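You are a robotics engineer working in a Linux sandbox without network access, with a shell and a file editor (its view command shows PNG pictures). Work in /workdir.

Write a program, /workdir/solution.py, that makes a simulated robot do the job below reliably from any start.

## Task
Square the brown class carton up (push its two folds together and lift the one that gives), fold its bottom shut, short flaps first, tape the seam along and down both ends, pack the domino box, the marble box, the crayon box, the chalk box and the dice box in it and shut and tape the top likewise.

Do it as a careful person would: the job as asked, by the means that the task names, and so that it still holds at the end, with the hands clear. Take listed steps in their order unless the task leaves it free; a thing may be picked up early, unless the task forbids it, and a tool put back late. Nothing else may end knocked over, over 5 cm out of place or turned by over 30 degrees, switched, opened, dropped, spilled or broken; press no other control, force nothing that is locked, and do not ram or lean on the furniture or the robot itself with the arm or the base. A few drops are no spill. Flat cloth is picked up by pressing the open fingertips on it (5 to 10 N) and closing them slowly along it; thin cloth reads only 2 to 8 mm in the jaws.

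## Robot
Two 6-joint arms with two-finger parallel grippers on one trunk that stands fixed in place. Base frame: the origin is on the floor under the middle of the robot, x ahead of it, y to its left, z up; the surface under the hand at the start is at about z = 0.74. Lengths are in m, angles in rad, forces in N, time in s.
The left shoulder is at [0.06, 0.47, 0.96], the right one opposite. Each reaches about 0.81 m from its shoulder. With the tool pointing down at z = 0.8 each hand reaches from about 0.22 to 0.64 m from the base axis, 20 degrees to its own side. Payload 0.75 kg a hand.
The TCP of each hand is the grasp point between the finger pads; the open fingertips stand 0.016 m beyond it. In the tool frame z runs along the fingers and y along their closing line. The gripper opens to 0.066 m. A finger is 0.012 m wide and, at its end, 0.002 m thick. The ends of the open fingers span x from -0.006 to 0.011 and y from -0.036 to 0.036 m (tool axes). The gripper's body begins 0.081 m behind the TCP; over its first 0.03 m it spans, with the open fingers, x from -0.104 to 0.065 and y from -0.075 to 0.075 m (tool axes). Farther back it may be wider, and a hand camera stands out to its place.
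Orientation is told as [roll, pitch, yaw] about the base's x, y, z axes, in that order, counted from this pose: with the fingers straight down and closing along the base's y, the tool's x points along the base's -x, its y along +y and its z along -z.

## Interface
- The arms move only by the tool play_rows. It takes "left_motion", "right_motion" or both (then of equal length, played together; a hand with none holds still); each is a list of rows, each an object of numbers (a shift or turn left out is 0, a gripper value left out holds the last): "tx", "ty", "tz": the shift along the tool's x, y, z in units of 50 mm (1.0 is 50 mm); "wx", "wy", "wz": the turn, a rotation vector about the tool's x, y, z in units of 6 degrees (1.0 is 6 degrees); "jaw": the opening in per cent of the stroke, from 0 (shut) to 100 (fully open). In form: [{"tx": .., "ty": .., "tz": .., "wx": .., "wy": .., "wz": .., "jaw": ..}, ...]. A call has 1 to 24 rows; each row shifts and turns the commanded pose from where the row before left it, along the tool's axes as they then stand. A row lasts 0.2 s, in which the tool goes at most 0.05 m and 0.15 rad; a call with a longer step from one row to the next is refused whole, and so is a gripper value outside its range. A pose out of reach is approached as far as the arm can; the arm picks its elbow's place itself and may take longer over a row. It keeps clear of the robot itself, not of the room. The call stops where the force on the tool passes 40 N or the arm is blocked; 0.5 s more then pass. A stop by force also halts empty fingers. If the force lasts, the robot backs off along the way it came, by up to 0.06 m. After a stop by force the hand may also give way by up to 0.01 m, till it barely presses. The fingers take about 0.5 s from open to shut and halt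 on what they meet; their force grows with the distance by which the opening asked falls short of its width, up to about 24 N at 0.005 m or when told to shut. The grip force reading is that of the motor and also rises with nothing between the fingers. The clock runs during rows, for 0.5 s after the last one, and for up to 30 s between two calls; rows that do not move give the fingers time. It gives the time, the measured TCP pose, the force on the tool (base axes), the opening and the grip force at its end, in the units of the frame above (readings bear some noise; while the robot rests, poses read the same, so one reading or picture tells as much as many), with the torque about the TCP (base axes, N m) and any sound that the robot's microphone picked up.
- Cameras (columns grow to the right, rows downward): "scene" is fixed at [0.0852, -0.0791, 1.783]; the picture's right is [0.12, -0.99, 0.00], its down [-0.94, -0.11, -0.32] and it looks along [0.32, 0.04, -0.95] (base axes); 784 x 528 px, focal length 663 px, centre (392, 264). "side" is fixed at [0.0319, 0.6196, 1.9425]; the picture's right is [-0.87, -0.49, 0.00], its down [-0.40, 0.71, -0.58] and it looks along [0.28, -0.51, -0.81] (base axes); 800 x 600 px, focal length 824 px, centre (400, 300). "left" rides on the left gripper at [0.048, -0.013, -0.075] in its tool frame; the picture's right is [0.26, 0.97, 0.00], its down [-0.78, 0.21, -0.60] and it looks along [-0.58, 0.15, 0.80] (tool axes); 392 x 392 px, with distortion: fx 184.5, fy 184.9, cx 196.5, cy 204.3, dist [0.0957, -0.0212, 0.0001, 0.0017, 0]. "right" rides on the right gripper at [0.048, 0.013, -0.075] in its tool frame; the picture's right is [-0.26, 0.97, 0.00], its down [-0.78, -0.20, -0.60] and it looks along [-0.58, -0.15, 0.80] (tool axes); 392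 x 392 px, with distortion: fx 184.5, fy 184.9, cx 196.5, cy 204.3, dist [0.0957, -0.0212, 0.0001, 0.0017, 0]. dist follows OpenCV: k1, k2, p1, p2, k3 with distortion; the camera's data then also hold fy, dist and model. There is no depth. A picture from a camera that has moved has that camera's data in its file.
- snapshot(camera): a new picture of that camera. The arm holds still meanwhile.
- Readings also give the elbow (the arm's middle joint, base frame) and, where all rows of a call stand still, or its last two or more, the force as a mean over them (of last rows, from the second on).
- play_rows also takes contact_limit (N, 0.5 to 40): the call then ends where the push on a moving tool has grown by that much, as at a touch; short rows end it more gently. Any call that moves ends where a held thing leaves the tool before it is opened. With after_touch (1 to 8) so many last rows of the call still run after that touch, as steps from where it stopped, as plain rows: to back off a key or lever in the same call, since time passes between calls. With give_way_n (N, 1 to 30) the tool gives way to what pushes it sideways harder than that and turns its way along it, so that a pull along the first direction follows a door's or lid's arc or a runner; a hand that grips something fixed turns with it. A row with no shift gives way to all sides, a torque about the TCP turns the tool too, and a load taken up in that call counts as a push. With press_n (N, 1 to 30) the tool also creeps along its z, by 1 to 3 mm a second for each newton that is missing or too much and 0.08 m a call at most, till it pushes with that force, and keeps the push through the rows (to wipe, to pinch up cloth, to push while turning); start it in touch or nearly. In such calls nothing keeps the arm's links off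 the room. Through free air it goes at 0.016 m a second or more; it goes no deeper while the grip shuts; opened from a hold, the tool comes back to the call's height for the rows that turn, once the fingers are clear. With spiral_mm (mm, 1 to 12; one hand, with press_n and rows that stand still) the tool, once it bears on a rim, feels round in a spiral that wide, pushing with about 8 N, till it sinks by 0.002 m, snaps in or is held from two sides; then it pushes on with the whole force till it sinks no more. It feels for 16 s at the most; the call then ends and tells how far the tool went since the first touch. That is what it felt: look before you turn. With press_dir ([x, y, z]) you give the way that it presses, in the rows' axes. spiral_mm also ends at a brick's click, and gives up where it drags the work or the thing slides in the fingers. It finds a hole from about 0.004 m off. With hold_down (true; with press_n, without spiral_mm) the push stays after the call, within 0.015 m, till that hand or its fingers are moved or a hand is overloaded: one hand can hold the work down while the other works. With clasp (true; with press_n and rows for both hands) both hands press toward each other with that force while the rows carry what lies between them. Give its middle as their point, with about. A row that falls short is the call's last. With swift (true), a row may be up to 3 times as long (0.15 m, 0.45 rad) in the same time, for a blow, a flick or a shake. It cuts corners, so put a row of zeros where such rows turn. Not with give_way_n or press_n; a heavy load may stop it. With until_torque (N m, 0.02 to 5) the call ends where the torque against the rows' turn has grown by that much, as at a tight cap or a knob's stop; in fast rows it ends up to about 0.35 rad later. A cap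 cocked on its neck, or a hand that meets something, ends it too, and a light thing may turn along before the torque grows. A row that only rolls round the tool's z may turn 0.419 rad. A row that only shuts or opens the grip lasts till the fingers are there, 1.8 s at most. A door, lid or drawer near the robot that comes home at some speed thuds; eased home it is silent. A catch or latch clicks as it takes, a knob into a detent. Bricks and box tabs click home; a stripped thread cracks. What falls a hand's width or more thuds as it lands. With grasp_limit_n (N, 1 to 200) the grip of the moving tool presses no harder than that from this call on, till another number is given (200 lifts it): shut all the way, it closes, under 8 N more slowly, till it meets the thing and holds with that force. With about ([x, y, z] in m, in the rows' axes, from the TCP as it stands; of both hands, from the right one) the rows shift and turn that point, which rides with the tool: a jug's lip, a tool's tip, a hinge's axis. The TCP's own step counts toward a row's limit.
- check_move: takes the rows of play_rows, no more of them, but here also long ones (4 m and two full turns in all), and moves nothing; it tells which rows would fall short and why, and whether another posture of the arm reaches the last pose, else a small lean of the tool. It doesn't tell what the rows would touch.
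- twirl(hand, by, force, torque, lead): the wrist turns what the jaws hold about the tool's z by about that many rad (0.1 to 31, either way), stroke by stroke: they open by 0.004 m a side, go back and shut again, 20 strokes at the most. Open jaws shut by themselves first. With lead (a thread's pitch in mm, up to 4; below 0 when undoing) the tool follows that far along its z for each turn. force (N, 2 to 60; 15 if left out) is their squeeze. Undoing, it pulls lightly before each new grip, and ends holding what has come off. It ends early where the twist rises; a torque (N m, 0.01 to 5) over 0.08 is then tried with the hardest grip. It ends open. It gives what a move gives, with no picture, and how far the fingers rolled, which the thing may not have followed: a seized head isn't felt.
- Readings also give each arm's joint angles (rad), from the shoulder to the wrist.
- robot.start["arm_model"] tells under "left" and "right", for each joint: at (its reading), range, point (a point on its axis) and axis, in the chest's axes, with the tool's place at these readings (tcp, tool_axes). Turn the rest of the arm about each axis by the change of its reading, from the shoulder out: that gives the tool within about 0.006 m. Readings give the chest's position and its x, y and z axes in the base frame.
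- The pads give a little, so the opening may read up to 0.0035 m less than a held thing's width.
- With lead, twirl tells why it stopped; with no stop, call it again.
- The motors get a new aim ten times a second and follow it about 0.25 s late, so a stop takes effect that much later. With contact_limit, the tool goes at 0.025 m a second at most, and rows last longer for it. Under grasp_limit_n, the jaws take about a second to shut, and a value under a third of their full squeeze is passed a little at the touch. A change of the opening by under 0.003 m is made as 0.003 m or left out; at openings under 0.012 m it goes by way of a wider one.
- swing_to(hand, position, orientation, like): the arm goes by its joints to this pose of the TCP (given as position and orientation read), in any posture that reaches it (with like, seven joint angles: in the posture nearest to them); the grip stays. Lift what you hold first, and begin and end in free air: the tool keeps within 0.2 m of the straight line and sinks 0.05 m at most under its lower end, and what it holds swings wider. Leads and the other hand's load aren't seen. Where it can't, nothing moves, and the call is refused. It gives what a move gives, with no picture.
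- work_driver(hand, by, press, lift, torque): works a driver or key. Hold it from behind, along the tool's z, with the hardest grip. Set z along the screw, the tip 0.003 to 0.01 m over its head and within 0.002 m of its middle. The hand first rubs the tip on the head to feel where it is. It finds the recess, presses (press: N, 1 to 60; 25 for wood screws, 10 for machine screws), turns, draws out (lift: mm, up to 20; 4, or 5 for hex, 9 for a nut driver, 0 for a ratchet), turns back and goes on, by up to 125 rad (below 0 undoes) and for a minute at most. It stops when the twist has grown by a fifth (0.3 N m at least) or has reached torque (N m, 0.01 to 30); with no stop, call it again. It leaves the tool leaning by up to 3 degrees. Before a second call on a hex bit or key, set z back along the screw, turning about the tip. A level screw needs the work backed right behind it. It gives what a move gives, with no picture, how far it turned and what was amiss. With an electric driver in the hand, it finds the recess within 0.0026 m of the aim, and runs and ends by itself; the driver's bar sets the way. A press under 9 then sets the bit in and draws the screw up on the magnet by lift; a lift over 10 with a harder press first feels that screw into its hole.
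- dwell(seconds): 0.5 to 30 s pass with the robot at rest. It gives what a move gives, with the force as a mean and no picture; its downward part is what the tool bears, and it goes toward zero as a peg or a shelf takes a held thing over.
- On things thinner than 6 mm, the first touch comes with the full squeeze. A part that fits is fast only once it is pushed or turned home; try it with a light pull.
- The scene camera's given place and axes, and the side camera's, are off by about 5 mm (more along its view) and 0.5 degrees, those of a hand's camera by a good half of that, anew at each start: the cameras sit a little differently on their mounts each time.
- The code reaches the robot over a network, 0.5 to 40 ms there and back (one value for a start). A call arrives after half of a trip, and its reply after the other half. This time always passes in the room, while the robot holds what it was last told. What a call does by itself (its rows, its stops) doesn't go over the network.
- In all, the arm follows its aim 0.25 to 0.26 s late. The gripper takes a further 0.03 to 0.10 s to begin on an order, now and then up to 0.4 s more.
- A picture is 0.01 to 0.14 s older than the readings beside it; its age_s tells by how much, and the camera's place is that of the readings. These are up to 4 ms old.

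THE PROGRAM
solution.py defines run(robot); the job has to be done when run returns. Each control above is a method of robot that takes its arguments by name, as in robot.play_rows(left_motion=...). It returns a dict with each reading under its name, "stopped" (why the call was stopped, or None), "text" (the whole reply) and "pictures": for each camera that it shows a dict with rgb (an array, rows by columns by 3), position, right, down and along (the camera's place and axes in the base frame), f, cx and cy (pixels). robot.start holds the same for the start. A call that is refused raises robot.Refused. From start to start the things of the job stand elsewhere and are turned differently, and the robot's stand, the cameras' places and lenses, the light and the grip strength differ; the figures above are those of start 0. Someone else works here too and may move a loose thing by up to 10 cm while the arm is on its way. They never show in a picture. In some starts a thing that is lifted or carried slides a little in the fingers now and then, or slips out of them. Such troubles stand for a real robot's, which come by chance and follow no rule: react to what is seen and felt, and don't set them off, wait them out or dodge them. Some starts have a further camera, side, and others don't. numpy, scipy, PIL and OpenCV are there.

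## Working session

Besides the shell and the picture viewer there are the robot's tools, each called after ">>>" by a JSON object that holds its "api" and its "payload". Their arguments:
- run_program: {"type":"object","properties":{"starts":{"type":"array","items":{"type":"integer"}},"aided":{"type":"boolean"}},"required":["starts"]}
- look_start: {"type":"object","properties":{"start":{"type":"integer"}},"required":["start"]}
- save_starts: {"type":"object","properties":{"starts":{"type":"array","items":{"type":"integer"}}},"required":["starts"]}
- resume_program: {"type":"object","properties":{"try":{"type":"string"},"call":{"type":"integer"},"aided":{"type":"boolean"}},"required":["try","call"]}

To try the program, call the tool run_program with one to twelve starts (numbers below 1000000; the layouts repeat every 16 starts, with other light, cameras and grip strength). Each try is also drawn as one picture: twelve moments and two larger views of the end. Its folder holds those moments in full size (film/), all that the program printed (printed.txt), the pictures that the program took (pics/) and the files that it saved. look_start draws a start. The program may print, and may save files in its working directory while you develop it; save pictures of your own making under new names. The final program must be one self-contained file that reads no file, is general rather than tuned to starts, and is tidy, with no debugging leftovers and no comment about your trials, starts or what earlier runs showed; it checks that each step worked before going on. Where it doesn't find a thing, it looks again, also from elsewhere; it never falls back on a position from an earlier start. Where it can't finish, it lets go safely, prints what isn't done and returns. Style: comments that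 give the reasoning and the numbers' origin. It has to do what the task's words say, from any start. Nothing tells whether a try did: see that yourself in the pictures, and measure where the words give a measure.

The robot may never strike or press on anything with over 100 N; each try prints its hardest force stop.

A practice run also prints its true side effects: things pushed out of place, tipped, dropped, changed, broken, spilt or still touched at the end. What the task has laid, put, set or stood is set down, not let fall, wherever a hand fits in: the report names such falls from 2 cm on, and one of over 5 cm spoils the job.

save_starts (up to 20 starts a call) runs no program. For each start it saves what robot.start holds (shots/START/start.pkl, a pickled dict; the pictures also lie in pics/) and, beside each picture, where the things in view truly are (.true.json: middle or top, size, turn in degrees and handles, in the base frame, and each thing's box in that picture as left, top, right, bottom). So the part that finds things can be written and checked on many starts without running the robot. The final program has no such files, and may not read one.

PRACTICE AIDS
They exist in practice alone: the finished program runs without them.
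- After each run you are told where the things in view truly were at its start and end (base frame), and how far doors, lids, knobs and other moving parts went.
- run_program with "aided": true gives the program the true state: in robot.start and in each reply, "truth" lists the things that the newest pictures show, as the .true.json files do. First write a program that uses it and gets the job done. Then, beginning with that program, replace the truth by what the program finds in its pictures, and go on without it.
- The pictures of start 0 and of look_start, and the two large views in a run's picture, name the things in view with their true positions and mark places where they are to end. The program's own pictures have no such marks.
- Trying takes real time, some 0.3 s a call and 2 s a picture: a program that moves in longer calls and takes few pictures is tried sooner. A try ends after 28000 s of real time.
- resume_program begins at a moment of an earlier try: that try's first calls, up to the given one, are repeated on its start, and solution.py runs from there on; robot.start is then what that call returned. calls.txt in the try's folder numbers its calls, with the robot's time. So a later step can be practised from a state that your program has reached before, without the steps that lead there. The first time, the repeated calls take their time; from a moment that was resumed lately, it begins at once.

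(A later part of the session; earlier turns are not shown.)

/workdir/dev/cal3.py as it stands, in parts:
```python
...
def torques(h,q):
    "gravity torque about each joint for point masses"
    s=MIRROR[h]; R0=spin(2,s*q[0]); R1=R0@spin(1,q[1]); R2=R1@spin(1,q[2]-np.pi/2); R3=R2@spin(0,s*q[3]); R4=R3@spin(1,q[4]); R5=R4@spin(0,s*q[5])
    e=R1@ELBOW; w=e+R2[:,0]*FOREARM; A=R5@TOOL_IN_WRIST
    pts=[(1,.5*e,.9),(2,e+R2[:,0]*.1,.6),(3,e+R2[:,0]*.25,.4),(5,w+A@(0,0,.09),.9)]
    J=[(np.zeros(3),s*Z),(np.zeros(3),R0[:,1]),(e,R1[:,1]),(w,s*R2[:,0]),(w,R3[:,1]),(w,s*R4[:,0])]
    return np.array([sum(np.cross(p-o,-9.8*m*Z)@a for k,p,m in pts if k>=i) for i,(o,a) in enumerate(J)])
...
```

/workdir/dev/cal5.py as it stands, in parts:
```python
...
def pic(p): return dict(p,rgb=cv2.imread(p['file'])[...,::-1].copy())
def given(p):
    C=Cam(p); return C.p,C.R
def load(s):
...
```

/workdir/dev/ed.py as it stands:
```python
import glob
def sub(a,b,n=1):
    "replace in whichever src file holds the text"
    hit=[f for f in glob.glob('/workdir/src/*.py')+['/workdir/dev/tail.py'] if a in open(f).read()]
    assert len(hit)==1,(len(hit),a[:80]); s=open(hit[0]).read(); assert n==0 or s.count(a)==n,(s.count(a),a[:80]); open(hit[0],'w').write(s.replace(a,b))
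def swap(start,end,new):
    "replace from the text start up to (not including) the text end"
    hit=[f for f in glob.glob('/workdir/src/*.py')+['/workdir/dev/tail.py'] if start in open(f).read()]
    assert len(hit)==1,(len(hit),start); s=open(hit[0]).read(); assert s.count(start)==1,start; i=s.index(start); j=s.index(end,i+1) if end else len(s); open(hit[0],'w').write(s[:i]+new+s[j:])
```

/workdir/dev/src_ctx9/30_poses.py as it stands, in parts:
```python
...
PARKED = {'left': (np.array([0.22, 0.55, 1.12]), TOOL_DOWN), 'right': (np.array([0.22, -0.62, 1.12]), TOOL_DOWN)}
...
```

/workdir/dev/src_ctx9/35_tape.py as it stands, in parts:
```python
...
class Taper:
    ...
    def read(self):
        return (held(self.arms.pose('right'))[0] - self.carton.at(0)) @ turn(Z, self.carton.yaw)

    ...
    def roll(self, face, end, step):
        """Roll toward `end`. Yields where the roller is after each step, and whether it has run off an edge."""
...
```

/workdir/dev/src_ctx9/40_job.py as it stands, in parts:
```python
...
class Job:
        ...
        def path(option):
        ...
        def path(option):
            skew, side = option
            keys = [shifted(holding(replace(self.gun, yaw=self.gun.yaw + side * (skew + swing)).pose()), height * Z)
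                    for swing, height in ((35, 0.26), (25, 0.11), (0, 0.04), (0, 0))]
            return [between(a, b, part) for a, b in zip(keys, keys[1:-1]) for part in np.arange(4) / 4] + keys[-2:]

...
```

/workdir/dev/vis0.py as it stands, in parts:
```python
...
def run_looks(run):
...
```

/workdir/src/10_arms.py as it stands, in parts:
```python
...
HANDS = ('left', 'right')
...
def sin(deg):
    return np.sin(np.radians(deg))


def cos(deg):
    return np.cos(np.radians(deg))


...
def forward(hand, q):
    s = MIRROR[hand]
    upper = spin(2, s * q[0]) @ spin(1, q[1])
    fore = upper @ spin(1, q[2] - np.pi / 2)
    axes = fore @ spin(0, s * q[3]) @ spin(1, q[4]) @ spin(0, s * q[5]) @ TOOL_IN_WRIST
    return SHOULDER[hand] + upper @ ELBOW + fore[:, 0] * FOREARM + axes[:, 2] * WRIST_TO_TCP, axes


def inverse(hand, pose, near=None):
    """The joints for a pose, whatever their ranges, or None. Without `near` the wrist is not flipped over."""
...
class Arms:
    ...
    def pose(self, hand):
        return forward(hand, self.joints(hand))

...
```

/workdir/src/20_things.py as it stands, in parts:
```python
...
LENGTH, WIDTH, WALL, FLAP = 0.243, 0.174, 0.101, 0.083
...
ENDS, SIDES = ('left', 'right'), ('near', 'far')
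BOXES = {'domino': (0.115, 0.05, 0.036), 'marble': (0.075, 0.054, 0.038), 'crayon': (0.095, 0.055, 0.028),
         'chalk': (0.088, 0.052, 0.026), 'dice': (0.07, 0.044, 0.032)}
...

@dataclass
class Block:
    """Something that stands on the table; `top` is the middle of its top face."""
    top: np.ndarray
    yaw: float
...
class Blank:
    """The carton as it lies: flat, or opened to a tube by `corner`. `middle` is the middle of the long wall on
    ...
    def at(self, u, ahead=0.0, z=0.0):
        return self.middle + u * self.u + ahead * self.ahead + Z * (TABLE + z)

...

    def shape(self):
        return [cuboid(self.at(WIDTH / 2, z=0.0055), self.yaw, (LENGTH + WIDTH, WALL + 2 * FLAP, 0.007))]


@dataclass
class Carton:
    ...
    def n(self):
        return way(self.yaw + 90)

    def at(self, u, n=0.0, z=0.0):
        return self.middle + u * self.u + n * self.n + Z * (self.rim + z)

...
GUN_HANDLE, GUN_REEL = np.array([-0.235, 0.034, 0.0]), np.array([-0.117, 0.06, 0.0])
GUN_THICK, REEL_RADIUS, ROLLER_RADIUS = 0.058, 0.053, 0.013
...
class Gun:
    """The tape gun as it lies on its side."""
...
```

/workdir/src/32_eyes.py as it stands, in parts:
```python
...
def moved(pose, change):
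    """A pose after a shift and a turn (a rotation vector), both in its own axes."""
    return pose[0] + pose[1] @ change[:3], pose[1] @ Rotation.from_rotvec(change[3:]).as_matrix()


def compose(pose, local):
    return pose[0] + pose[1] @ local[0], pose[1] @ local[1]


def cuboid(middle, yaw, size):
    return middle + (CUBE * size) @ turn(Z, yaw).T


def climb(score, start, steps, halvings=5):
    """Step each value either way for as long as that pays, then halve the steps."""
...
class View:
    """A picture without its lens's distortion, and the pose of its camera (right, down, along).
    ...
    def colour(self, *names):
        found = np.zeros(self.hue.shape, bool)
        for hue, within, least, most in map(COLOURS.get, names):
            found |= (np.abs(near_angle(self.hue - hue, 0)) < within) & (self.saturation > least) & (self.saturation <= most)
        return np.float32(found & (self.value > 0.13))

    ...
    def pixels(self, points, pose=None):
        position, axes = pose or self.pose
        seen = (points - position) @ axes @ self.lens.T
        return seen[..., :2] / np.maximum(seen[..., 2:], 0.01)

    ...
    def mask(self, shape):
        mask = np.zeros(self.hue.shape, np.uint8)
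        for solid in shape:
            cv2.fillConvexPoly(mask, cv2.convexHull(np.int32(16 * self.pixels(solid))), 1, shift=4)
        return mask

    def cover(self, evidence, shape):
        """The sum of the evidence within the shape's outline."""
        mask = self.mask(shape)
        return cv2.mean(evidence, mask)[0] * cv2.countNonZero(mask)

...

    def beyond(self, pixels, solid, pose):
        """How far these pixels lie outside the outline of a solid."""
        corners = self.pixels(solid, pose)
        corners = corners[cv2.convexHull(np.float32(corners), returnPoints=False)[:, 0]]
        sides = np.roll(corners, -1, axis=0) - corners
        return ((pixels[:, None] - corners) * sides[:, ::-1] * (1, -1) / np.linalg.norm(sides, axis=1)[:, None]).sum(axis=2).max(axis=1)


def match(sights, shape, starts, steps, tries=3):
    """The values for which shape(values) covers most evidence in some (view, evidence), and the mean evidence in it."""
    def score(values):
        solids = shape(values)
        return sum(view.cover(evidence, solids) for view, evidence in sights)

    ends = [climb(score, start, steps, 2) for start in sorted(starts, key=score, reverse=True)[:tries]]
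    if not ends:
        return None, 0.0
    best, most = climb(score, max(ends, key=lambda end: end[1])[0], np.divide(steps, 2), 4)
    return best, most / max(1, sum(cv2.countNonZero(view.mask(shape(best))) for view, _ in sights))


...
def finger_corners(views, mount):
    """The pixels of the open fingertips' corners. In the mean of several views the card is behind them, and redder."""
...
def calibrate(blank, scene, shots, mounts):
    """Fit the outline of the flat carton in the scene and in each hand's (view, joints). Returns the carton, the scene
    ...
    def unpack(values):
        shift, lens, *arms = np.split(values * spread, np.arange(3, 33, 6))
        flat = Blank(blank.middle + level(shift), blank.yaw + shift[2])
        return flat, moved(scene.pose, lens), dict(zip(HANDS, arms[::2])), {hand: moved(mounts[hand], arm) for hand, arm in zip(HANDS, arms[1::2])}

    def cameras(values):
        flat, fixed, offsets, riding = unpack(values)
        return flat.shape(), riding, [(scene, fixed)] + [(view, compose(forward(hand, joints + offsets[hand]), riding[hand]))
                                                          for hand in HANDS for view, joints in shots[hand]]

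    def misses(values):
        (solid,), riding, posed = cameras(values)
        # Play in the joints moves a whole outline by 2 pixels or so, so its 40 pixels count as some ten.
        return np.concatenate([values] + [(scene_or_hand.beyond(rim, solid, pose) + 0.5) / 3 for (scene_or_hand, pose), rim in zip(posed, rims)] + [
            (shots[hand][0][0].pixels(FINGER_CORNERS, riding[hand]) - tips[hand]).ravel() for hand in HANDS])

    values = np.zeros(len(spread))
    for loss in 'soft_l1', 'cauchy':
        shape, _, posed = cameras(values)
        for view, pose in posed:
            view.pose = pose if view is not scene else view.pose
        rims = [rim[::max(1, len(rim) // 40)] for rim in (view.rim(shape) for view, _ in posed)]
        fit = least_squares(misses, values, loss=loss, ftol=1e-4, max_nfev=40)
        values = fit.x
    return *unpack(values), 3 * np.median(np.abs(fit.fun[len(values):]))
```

View /workdir/v/m.png

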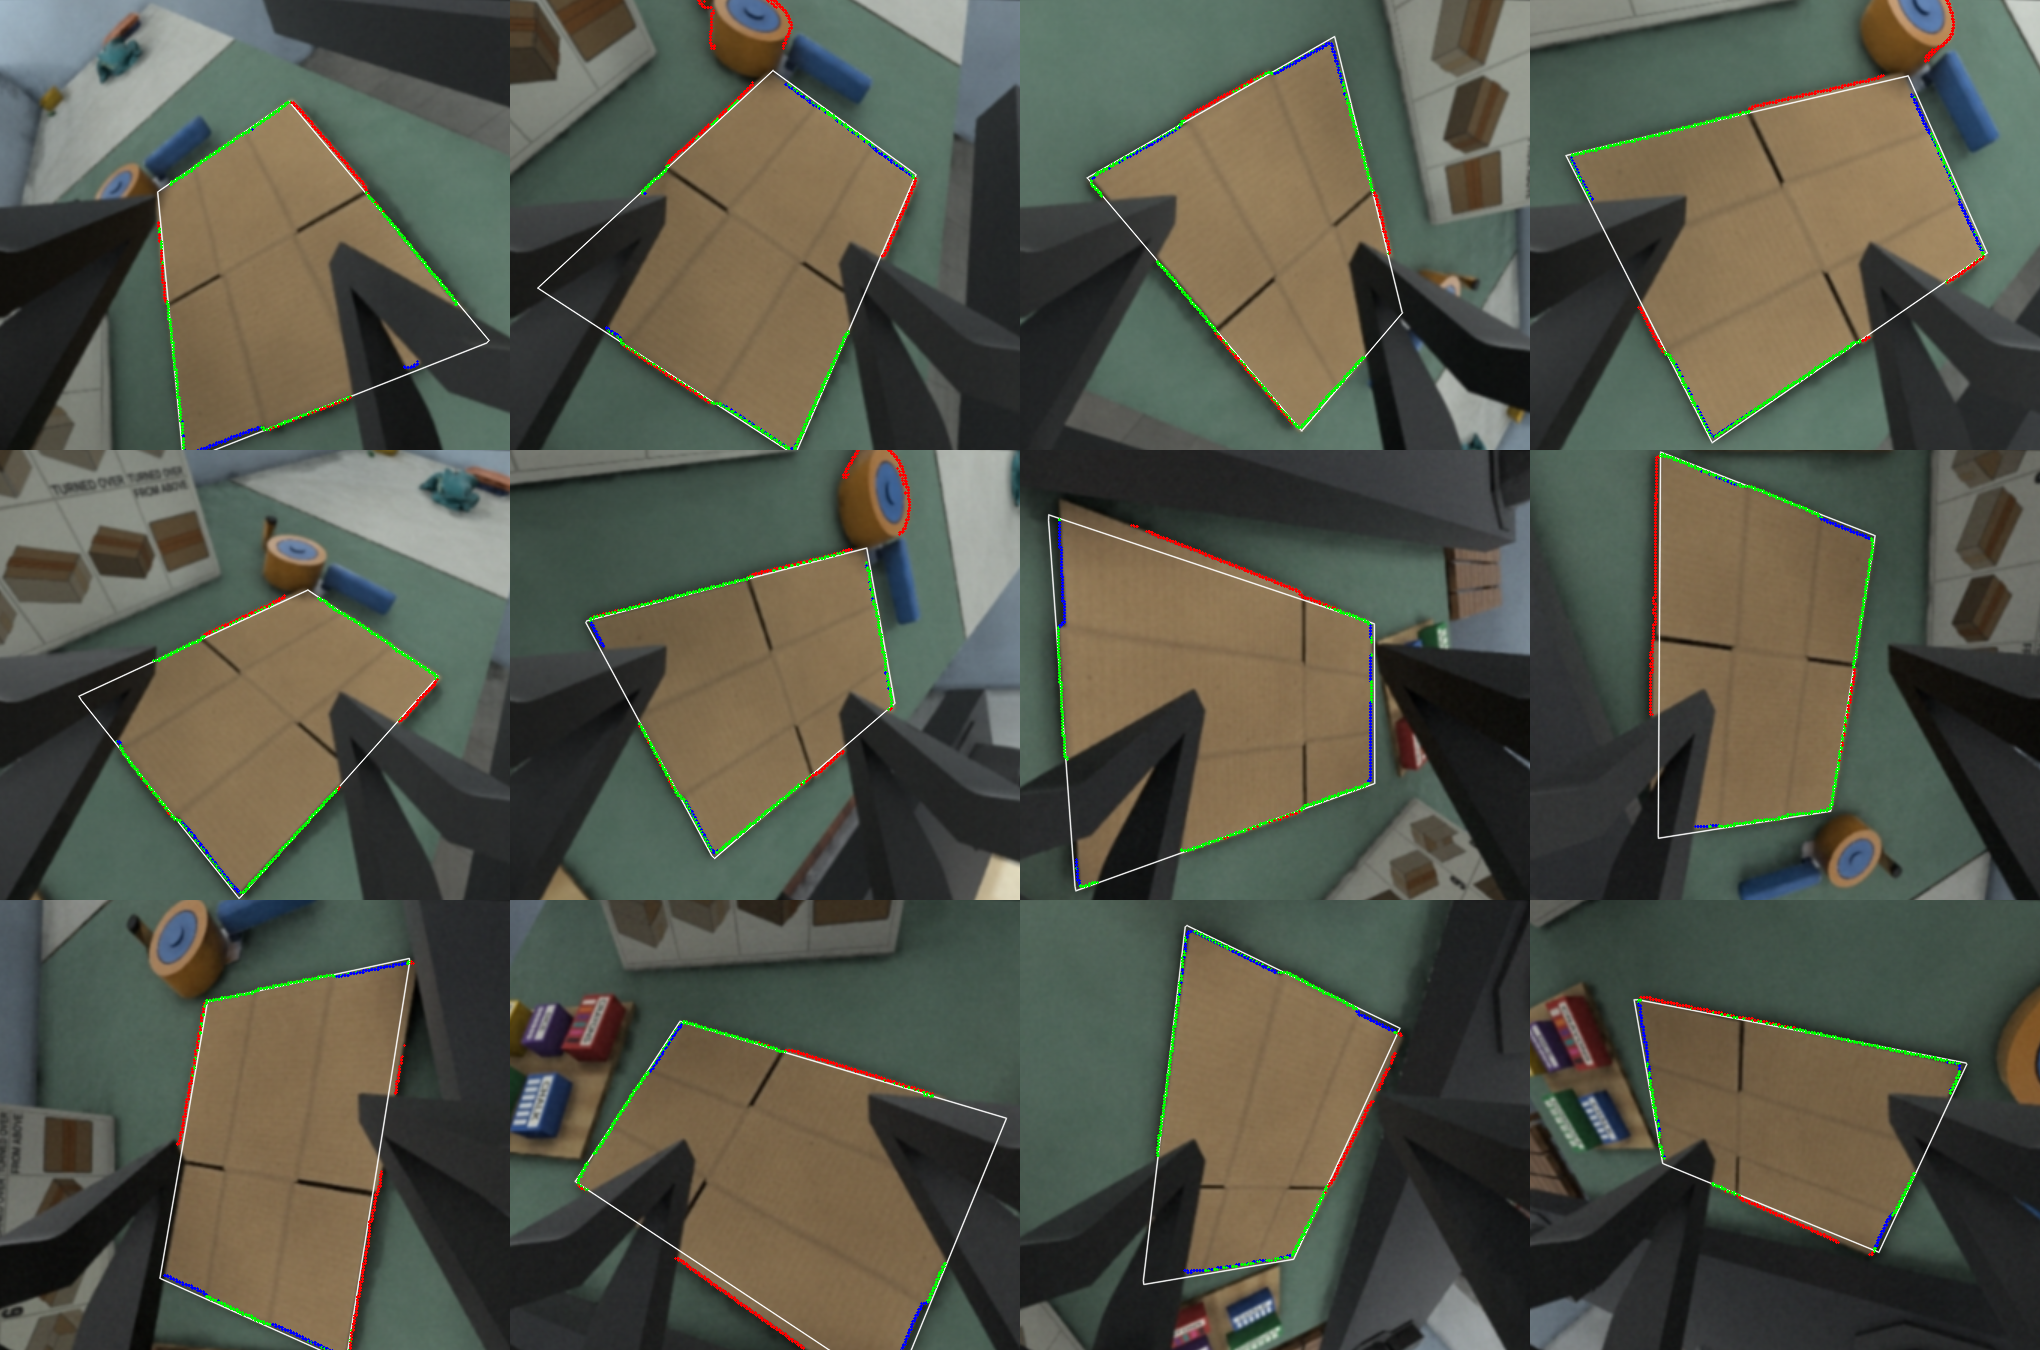

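```bash
cd /workdir/dev && cat > cal8.py <<'EOF'
from cal5 import *
from scipy.sparse import lil_matrix
def shape(b,p):
    a,bb,g,gw,z0,z1,z2=p; L,R,S=-.1215,.2955,.0525
    q=lambda u0,u1,d,za,zb:np.array([b.at(u0,-d,za),b.at(u0,d,za),b.at(u1,d,zb),b.at(u1,-d,zb)])
    return [q(L+g,S,a,z0,z1),q(S,R-g,bb,z1,z2),q(L+gw,S,.05,z0,z1),q(S,R-gw,.05,z1,z2)]
B=[]
for s in (8,14,5):
    b,sc,shots,mounts,T=load(s)
    sh={h:[(View(p,given(p)),q) for p,q in shots[h]] for h in HANDS}; scene=View(sc,given(sc))
    flat,fixed,off,rid,err=calibrate(b,scene,sh,mounts)
    for h in HANDS:
        views=[v for v,_ in sh[h]]; Q=np.array([q for _,q in sh[h]]); rims=[v.rim(flat.shape())[::5] for v in views]
        rims=[r[abs(v.beyond(r,flat.shape()[0],compose(forward(h,q+off[h]),rid[h])))<8] for v,r,q in zip(views,rims,Q)]
        B.append(dict(s=s,h=h,b=b,views=views,Q=Q,rims=rims,tips=finger_corners(views,mounts[h]),m=mounts[h],off=off[h]))
def block(d,p,x,yaw):
    h=d['h']; m=moved(d['m'],x[6:12]); S=shape(Blank(d['b'].middle,d['b'].yaw+yaw),p); e=x[12:].reshape(-1,6)
    r=[(np.min([v.beyond(r,so,pose) for so in S],0)+.5)/1.5 for v,r,q,dd in zip(d['views'],d['rims'],d['Q'],e) for pose in [compose(forward(h,q+x[:6]+dd),m)]]
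    return [np.r_[x[:6]/.05,x[6:12]/[.003,.003,.006,.005,.005,.005],(d['views'][0].pixels(FINGER_CORNERS,m)-d['tips']).ravel()]]+[np.r_[dd/np.radians(.4),rr/np.sqrt(1+rr**2/4)] for dd,rr in zip(e,r)]
N=12+96; x0=np.r_[.133,.137,.003,0,.009,.015,.011,0,0,0,np.concatenate([np.r_[d['off'],np.zeros(102)] for d in B])]
def parts(x): return [block(d,x[:7],x[10+N*i:10+N*(i+1)],x[7+i//2]*100) for i,d in enumerate(B)]
def res(x): return np.concatenate([x[7:10]*100/.3]+[r for p in parts(x) for r in p])
P=parts(x0); J=lil_matrix((len(res(x0)),len(x0)),dtype=int); J[:3,7:10]=1; k=3
for i,p in enumerate(P):
    for j,r in enumerate(p):
        J[k:k+len(r),:7]=1; J[k:k+len(r),7+i//2]=1; J[k:k+len(r),10+N*i:22+N*i]=1
        if j: J[k:k+len(r),16+N*i+6*j:22+N*i+6*j]=1
        k+=len(r)
from scipy.optimize._numdiff import approx_derivative, group_columns
g=group_columns(J); x=x0
for it in range(10):
    r=res(x); A=approx_derivative(res,x,method='2-point',abs_step=1e-5,sparsity=(J,g),f0=r); H=(A.T@A).toarray(); x=x-np.linalg.solve(H+np.eye(len(x))*3e3,A.T@r)
print('cost',(r**2).sum(),'shape',(x[:7]*1000).round(1),'yaw',x[7:10]*100)
for i,(d,p) in enumerate(zip(B,parts(x))):
    v=x[10+N*i:10+N*(i+1)]; e=np.degrees(v[12:].reshape(-1,6)); h=d['h']; Q=d['Q']
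    tq=np.array([cal3.torques(h,q) for q in Q]); mv=np.sign(np.diff(np.vstack([inverse(h,PARKED[h]),Q]),axis=0))
    cor=lambda a:np.array([np.corrcoef(a[:,i],e[:,i])[0,1] if a[:,i].std()>1e-6 else 0 for i in range(6)]).round(1)
    print(d['s'],h[0],'dq',np.degrees(v[:6]).round(1),'m',(v[6:9]*1000).round(1),np.degrees(v[9:12]).round(1),'mad %.2f'%(1.5*np.median(abs(np.concatenate([r[6:] for r in p[1:]])))),'\n    std',e.std(0).round(2),'tq',cor(tq),'mv',cor(mv),'q',cor(Q))
EOF
time python3 cal8.py
```

```text
cost 1525.263957528458 shape [136.4 138.9   3.8   0.3   1.5   7.4   9.2] yaw [ 0.509 -0.364  0.086]
8 l dq [-1.1  0.3 -0.4  1.8  2.  -0.6] m [ 2.  -1.3  1.6] [-0.1  0.2  0.1] mad 0.34 
    std [0.05 0.07 0.1  0.11 0.11 0.12] tq [ 0.   0.3 -0.5  0.5  0.2  0. ] mv [-0.  -0.1  0.3 -0.4 -0.3  0.4] q [-0.2  0.3  0.5 -0.4 -0.5  0. ]
8 r dq [ 2.3  0.3 -0.1 -6.5 -0.4  2.5] m [-0.4 -1.4  0.1] [-0.1 -0.1 -0.1] mad 0.35 
    std [0.09 0.09 0.11 0.23 0.11 0.09] tq [ 0.  -0.   0.4  0.8 -0.2  0. ] mv [ 0.2 -0.3 -0.3 -0.9  0.4 -0.1] q [-0.1  0.   0.1 -0.8  0.6 -0.1]
14 l dq [ 0.6  0.6 -0.2 -1.1 -1.3  3.2] m [-0.7  2.2 -1.2] [ 0.3 -0.  -0.1] mad 0.33 
    std [0.08 0.06 0.06 0.07 0.09 0.09] tq [ 0.   0.4 -0.1  0.2  0.2  0. ] mv [ 0.1  0.2  0.3 -0.2 -0.2 -0.2] q [ 0.1  0.4  0.4 -0.1 -0.3 -0.2]
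14 r dq [ 0.8  1.  -1.  -3.2  1.7 -0.1] m [-4.1 -0.9  1.1] [-0.1 -0.3 -0.1] mad 0.32 
    std [0.09 0.13 0.13 0.09 0.13 0.08] tq [ 0.  -0.8  0.4  0.6 -0.3  0. ] mv [ 0.2 -0.3 -0.1 -0.6  0.4 -0.1] q [-0.4 -0.8  0.7 -0.6  0.5  0. ]
5 l dq [-0.1 -0.3  0.7  0.5 -0.8  1.7] m [-0.3 -0.6  0.1] [0.3 0.  0. ] mad 0.32 
    std [0.08 0.06 0.1  0.11 0.07 0.13] tq [ 0.  -0.2  0.5  0.5 -0.1  0. ] mv [-0.1 -0.2 -0.6 -0.8 -0.2 -0.1] q [ 0.4 -0.1 -0.6 -0.7 -0.1 -0.1]
5 r dq [ 1.5  0.5 -0.7 -5.2  0.9 -2.4] m [1.9 0.2 0.5] [0.2 0.3 0.3] mad 0.36 
    std [0.2  0.26 0.18 0.15 0.23 0.17] tq [ 0.  -0.9 -0.1 -0.   0.1  0. ] mv [-0.7 -0.6  0.4 -0.7  0.3 -0.1] q [-0.5 -0.9  0.8  0.   0.4 -0. ]
real	0m14.727s
user	0m17.631s
sys	0m0.608s
```

```bash
cd /workdir/dev && python3 - <<'EOF'
s=open('cal8.py').read()
s=s.replace("a,bb,g,gw,z0,z1,z2=p; L,R,S=-.1215,.2955,.0525","a,bb,g,L,R,_,_=p; gw=0; S=.051; z0,z1,z2=.008,.014,.014")
s=s.replace("for so in S],0)+.5)","for so in S],0)+p[5]*100)").replace("x0=np.r_[.133,.137,.003,0,.009,.015,.011,","x0=np.r_[.134,.137,.003,-.12,.29,.005,0,").replace("np.radians(.4)","np.radians(.15)").replace("3e3","3e2")
s=s.replace(",'\\n    std',e.std(0).round(2),'tq',cor(tq),'mv',cor(mv),'q',cor(Q))",")")
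open('cal8.py','w').write(s)
EOF
time python3 cal8.py
```

```text
cost 1643.0245428095657 shape [ 135.2  137.6    3.6 -121.3  292.9    1.1    0. ] yaw [ 0.44  -0.498  0.025]
8 l dq [-1.1 -0.4  0.2  1.7  2.  -0.7] m [ 2.1 -1.6  2.4] [-0.1  0.2  0.1] mad 0.36
8 r dq [ 2.4 -0.2 -0.1 -6.4 -0.1  2.5] m [-0.4 -1.2 -0.7] [-0.1 -0.1 -0. ] mad 0.35
14 l dq [ 0.5 -0.1  0.3 -1.1 -1.2  3. ] m [-0.9  1.9 -0.7] [ 0.2  0.  -0. ] mad 0.35
14 r dq [ 0.8  0.1 -0.8 -3.1  2.   0. ] m [-4.3 -1.   0.7] [-0.2 -0.2 -0.1] mad 0.34
5 l dq [-0.2 -0.8  0.8  0.6 -0.6  1.6] m [-0.4 -1.4  0. ] [-0.1  0.1  0.1] mad 0.34
5 r dq [ 1.8 -0.2 -0.5 -5.2  1.2 -2.2] m [ 1.7  0.2 -0.8] [0.1 0.5 0.4] mad 0.39
real	0m15.865s
user	0m18.614s
sys	0m0.644s
```

```bash
cd /workdir && python3 - <<'EOF'
import sys; sys.path.insert(0,'/workdir/dev')
from ed import *
swap('    def shape(self):\n        return [cuboid(self.at(WIDTH / 2, z=0.0055)','\n\n@dataclass\nclass Carton','''    def shape(self):
        return [np.array([self.at(left, -deep, low), self.at(left, deep, low), self.at(right, deep, 0.014), self.at(right, -deep, 0.014)])
                for left, right, deep, low in FLAT_FACES]
''')
sub('''BOXES = {''','''# What shows of it as it lies flat (the short flaps, the long flaps, the walls): from and to along it, half depth, height at left.
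FLAT_FACES = (-0.118, 0.051, 0.135, 0.008), (0.051, 0.289, 0.1375, 0.014), (-0.1215, 0.293, 0.05, 0.009)
BOXES = {''')
swap('    def beyond(self, pixels, solid, pose):','\n\ndef match','''    def beyond(self, pixels, shape, pose):
        """How far these pixels lie outside the shape's outline, seen from this pose."""
        distances = []
        for solid in shape:
            corners = self.pixels(solid, pose)
            corners = corners[cv2.convexHull(np.float32(corners), returnPoints=False)[:, 0]]
            sides = np.roll(corners, -1, axis=0) - corners
            normals = sides[:, ::-1] * (1, -1) / np.linalg.norm(sides, axis=1)[:, None]
            distances.append(((pixels[:, None] - corners) * normals).sum(axis=2).max(axis=1))
        return np.min(distances, axis=0)
''')
swap('    def misses(values):','    values = np.zeros(len(spread))','''    def misses(values):
        shape, riding, posed = cameras(values)
        return np.concatenate([values] + [view.beyond(rim, shape, pose) / 1.5 for (view, pose), rim in zip(posed, rims)] + [
            (shots[hand][0][0].pixels(FINGER_CORNERS, riding[hand]) - tips[hand]).ravel() for hand in HANDS])

''')
sub("return *unpack(values), 3 * np.median","return *unpack(values), 1.5 * np.median")
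EOF
cd dev; sed -i "s/for use in (range(16),.*/for use in (range(16),range(0,16,2),range(1,16,2),range(0,16,3),range(1,16,3)):/; s/'tips',\[finger.*HANDS\]); print('  corr'/); print('  corr'/" cal5.py; python3 cal5.py
```

```text
8 seen [3.2 5.  0. ] 0.2 share 0.99
  corr [[5.0, 12.0, -3.0], [10.0, 13.0, -2.0], [-3.0, 11.0, 1.0], [3.0, -4.0, 2.0], [12.0, 4.0, 19.0], [3.0, 32.0, 2.0]]
  n 16 flat [-1.1  2.3] 0.8 err 0.45 dev [0. 0. 0. 0. 0. 0.] [-1.2 -0.5  0.3  1.8  2.  -0.5] [ 2.7 -0.3 -0.1 -6.4 -0.1  2.6] [0.8 2.2 0.8] [1.1 0.  0.4] 3.2s
  n 8 flat [-0.6  0.6] 0.6 err 0.43 dev [0.8 0.8 0.8 1.5 2.  1.4] [-1.2 -0.5  0.2  1.8  2.  -0.8] [ 2.5 -0.3 -0.1 -6.5 -0.1  2.5] [0.3 2.  1.8] [1.4 0.1 0.4] 1.9s
  n 8 flat [-1.  3.] 0.7 err 0.42 dev [1.1 1.1 1.1 0.8 0.9 0.8] [-1.2 -0.7  0.6  1.7  2.  -0.5] [ 2.8 -0.4 -0.1 -6.4 -0.1  2.6] [0.8 2.2 1.4] [ 1.2 -0.5  0.6] 2.0s
  n 6 flat [-0.1  2.2] 0.6 err 0.40 dev [0.9 0.9 0.7 0.8 0.8 1.3] [-1.3 -0.5  0.3  1.8  2.  -0.7] [ 2.7 -0.3 -0.3 -6.4 -0.   2.6] [1.1 1.9 1.5] [ 1.2 -0.5  1. ] 1.4s
  n 5 flat [-2.5  3.2] 0.7 err 0.40 dev [2.1 2.1 2.2 1.4 2.  1.5] [-1.1 -0.8  0.8  1.9  2.  -0.6] [ 3.  -0.3 -0.1 -6.4 -0.1  2.8] [0.7 2.3 1.6] [ 1.5  0.5 -0. ] 1.3s
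14 seen [-1.  1.  0.] 0.1 share 0.99
  corr [[-4.0, -6.0, 2.0], [-6.0, -6.0, 2.0], [0.0, -6.0, 1.0], [-3.0, -7.0, 2.0], [6.0, -14.0, 9.0], [8.0, 12.0, 7.0]]
  n 16 flat [-2.7 -1.4] -0.4 err 0.39 dev [0. 0. 0. 0. 0. 0.] [ 0.7 -0.1  0.2 -0.9 -1.2  3.1] [ 0.8 -0.2 -0.2 -3.1  1.9 -0. ] [-1.2 -0.3 -2.3] [ 1.7 -3.9 -0.2] 2.4s
  n 8 flat [-2.9 -1.2] -0.4 err 0.40 dev [0.4 0.5 0.4 0.2 0.2 0.3] [ 0.7 -0.2  0.3 -1.  -1.3  3.1] [ 0.8 -0.3 -0.2 -3.1  1.8  0. ] [-1.2 -0.4 -2. ] [ 1.7 -4.  -0.2] 1.8s
  n 8 flat [-2.6 -1.3] -0.5 err 0.38 dev [0.2 0.2 0.1 0.3 0.6 0.5] [ 0.7 -0.1  0.2 -0.9 -1.2  3.1] [ 0.8 -0.2 -0.3 -3.1  1.9  0.1] [-0.8 -0.3 -2.3] [ 2.  -4.  -0.1] 1.2s
  n 6 flat [-2.9 -0.3] -0.6 err 0.40 dev [1.9 1.9 1.9 1.5 1.6 1.6] [ 0.6 -0.4  0.5 -1.  -1.2  3. ] [ 0.9 -0.5 -0.  -3.1  1.8  0.3] [-1.8 -0.1 -1.8] [ 1.5 -4.3  0.6] 1.3s
  n 5 flat [-2.1 -1. ] -0.3 err 0.38 dev [0.8 0.8 0.8 0.7 1.2 1.2] [ 0.6  0.1  0.1 -1.  -1.2  3.1] [ 0.9 -0.2 -0.4 -3.2  1.9  0.1] [-0.5 -0.6 -2.7] [ 1.6 -4.1  0.4] 1.1s
5 seen [-15.5   3.    0. ] 0.5 share 0.99
  corr [[-2.0, -1.0, 3.0], [-3.0, -1.0, 2.0], [-0.0, -2.0, 2.0], [-0.0, -10.0, 3.0], [16.0, -15.0, 19.0], [4.0, 20.0, 6.0]]
  n 16 flat [-1.7 -2.8] -0.1 err 0.47 dev [0. 0. 0. 0. 0. 0.] [ 0.1 -0.4  0.3  0.6 -0.6  1.5] [ 1.4 -0.6  0.2 -5.2  1.  -1.9] [ 1.3 -0.5  0.4] [ 0.2  1.6 -2.2] 4.0s
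  n 8 flat [-1.5 -2.9] -0.1 err 0.45 dev [1.3 1.3 1.3 0.2 0.3 0.2] [ 0.  -0.7  0.6  0.6 -0.7  1.5] [ 1.5 -0.6  0.1 -5.2  1.  -1.9] [ 1.4 -0.1  1.3] [-0.4  1.2 -1.9] 1.9s
  n 8 flat [-1.9 -4.3] -0.2 err 0.41 dev [2.2 2.1 2.3 1.6 2.2 1.9] [ 0.1 -0.  -0.2  0.8 -0.6  1.4] [ 1.2 -0.6  0.3 -5.2  1.  -2. ] [ 1.4 -0.9  0.1] [ 1.3  1.7 -2.7] 2.0s
  n 6 flat [-2.5 -1.5] 0.1 err 0.40 dev [4.  3.9 4.4 1.9 2.8 2.2] [ 0.  -1.2  1.4  0.7 -0.8  1.6] [ 1.7 -0.4  0.  -5.2  1.  -1.7] [ 0.2 -0.2  1.4] [ 0.6  1.9 -1.9] 1.5s
  n 5 flat [-5.2 -2.7] 0.1 err 0.34 dev [1.8 1.7 1.6 3.9 5.  4.3] [ 0.2 -0.3  0.2  0.8 -0.5  1.9] [ 1.9 -0.6  0.4 -5.2  1.2 -1.6] [ 1.7 -1.7 -0.8] [ 0.9  2.1 -3.5] 1.2s
```

```bash
cd /workdir/dev && cat > gun1.py <<'EOF'
from cal5 import *
S=[]; CAL={}
for s in (8,14,5):
    b,sc,shots,mounts,T=load(s)
    sh={h:[(View(p,given(p)),q) for p,q in shots[h]] for h in HANDS}; scene=View(sc,given(sc))
    flat,fixed,off,rid,err=calibrate(b,scene,sh,mounts); CAL[s]=(fixed,off,rid)
    t=T['blue tape gun']; g=Gun(np.array(t['handles'][0]),t['yaw']); V=[]
    for d in run_looks(f'/workdir/runs/092_start{s}'):
        p=d['pictures'].get('right')
        if p and d['tag']=='gun': V.append(View(pic(p),compose(forward('right',inverse('right',d['poses']['right'])+off['right']),rid['right'])))
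    V=V[-3:]+[v for h in HANDS for v,q in sh[h] if v.colour('chalk')[v.mask([cuboid(g.handle,g.yaw,(.1,.02,.04))])>0].sum()>350][:4]
    S.append((g,[(v,v.colour('chalk')-v.colour('table','card')) for v in V]))
pickle.dump(CAL,open('CAL.pkl','wb'))
def shape(g,p):
    ro,A=g.pose(); ring=np.array([(cos(a),sin(a),0) for a in range(0,360,30)])
    return [cuboid(g.handle+A@p[:3],g.yaw,p[3:6]),g.handle+(p[6:9]+ring*p[9])@A.T]
def score(p): return sum(v.cover(e,shape(g,p)) for g,sg in S for v,e in sg)
p,_=climb(score,[0,0,0,.12,.022,.04,.118,.026,.022,.03],[.003]*10,4); print((p*1000).round(1))
ims=[]
for g,sg in S:
    v,share=match(sg[2:3],lambda v:shape(Gun(np.array([v[0],v[1],g.handle[2]]),v[2]),p),[(*g.handle[:2],g.yaw)],(.005,.005,3)); print(((v-(*g.handle[:2],g.yaw))*(1000,1000,1)).round(1),share)
    for v,e in sg[1:5]:
        im=np.uint8(v.rgb[...,::-1]*255).copy(); cs,_=cv2.findContours(v.mask(shape(g,p)),cv2.RETR_LIST,1); cv2.drawContours(im,cs,-1,(0,0,255)); ro,A=g.pose()
        for P in ([ro+A@(ROLLER_RADIUS*cos(a),ROLLER_RADIUS*sin(a),z) for a in range(0,360,30) for z in(-.029,.029)],[ro+A@(GUN_REEL+(REEL_RADIUS*cos(a),REEL_RADIUS*sin(a),z)) for a in range(0,360,15) for z in (-.024,.024)]):
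            cv2.drawContours(im,cv2.findContours(v.mask([np.array(P)]),cv2.RETR_LIST,1)[0],-1,(0,255,255))
        ims.append(im)
cv2.imwrite('../v/m.png',np.vstack([np.hstack(ims[i:i+4]) for i in (0,4)]))
EOF
time python3 gun1.py
```

```text
[  6.   -3.    0.  132.   22.4  28.  128.9  23.8  27.2  37.1]
[6.6 4.1 0.4] 0.8979759749876584
[-1.9  0.3 -0.8] 0.9121729372157581
[ 0.  -1.9  0.8] 0.9386923202347953
real	0m10.607s
user	0m14.395s
sys	0m0.461s
```

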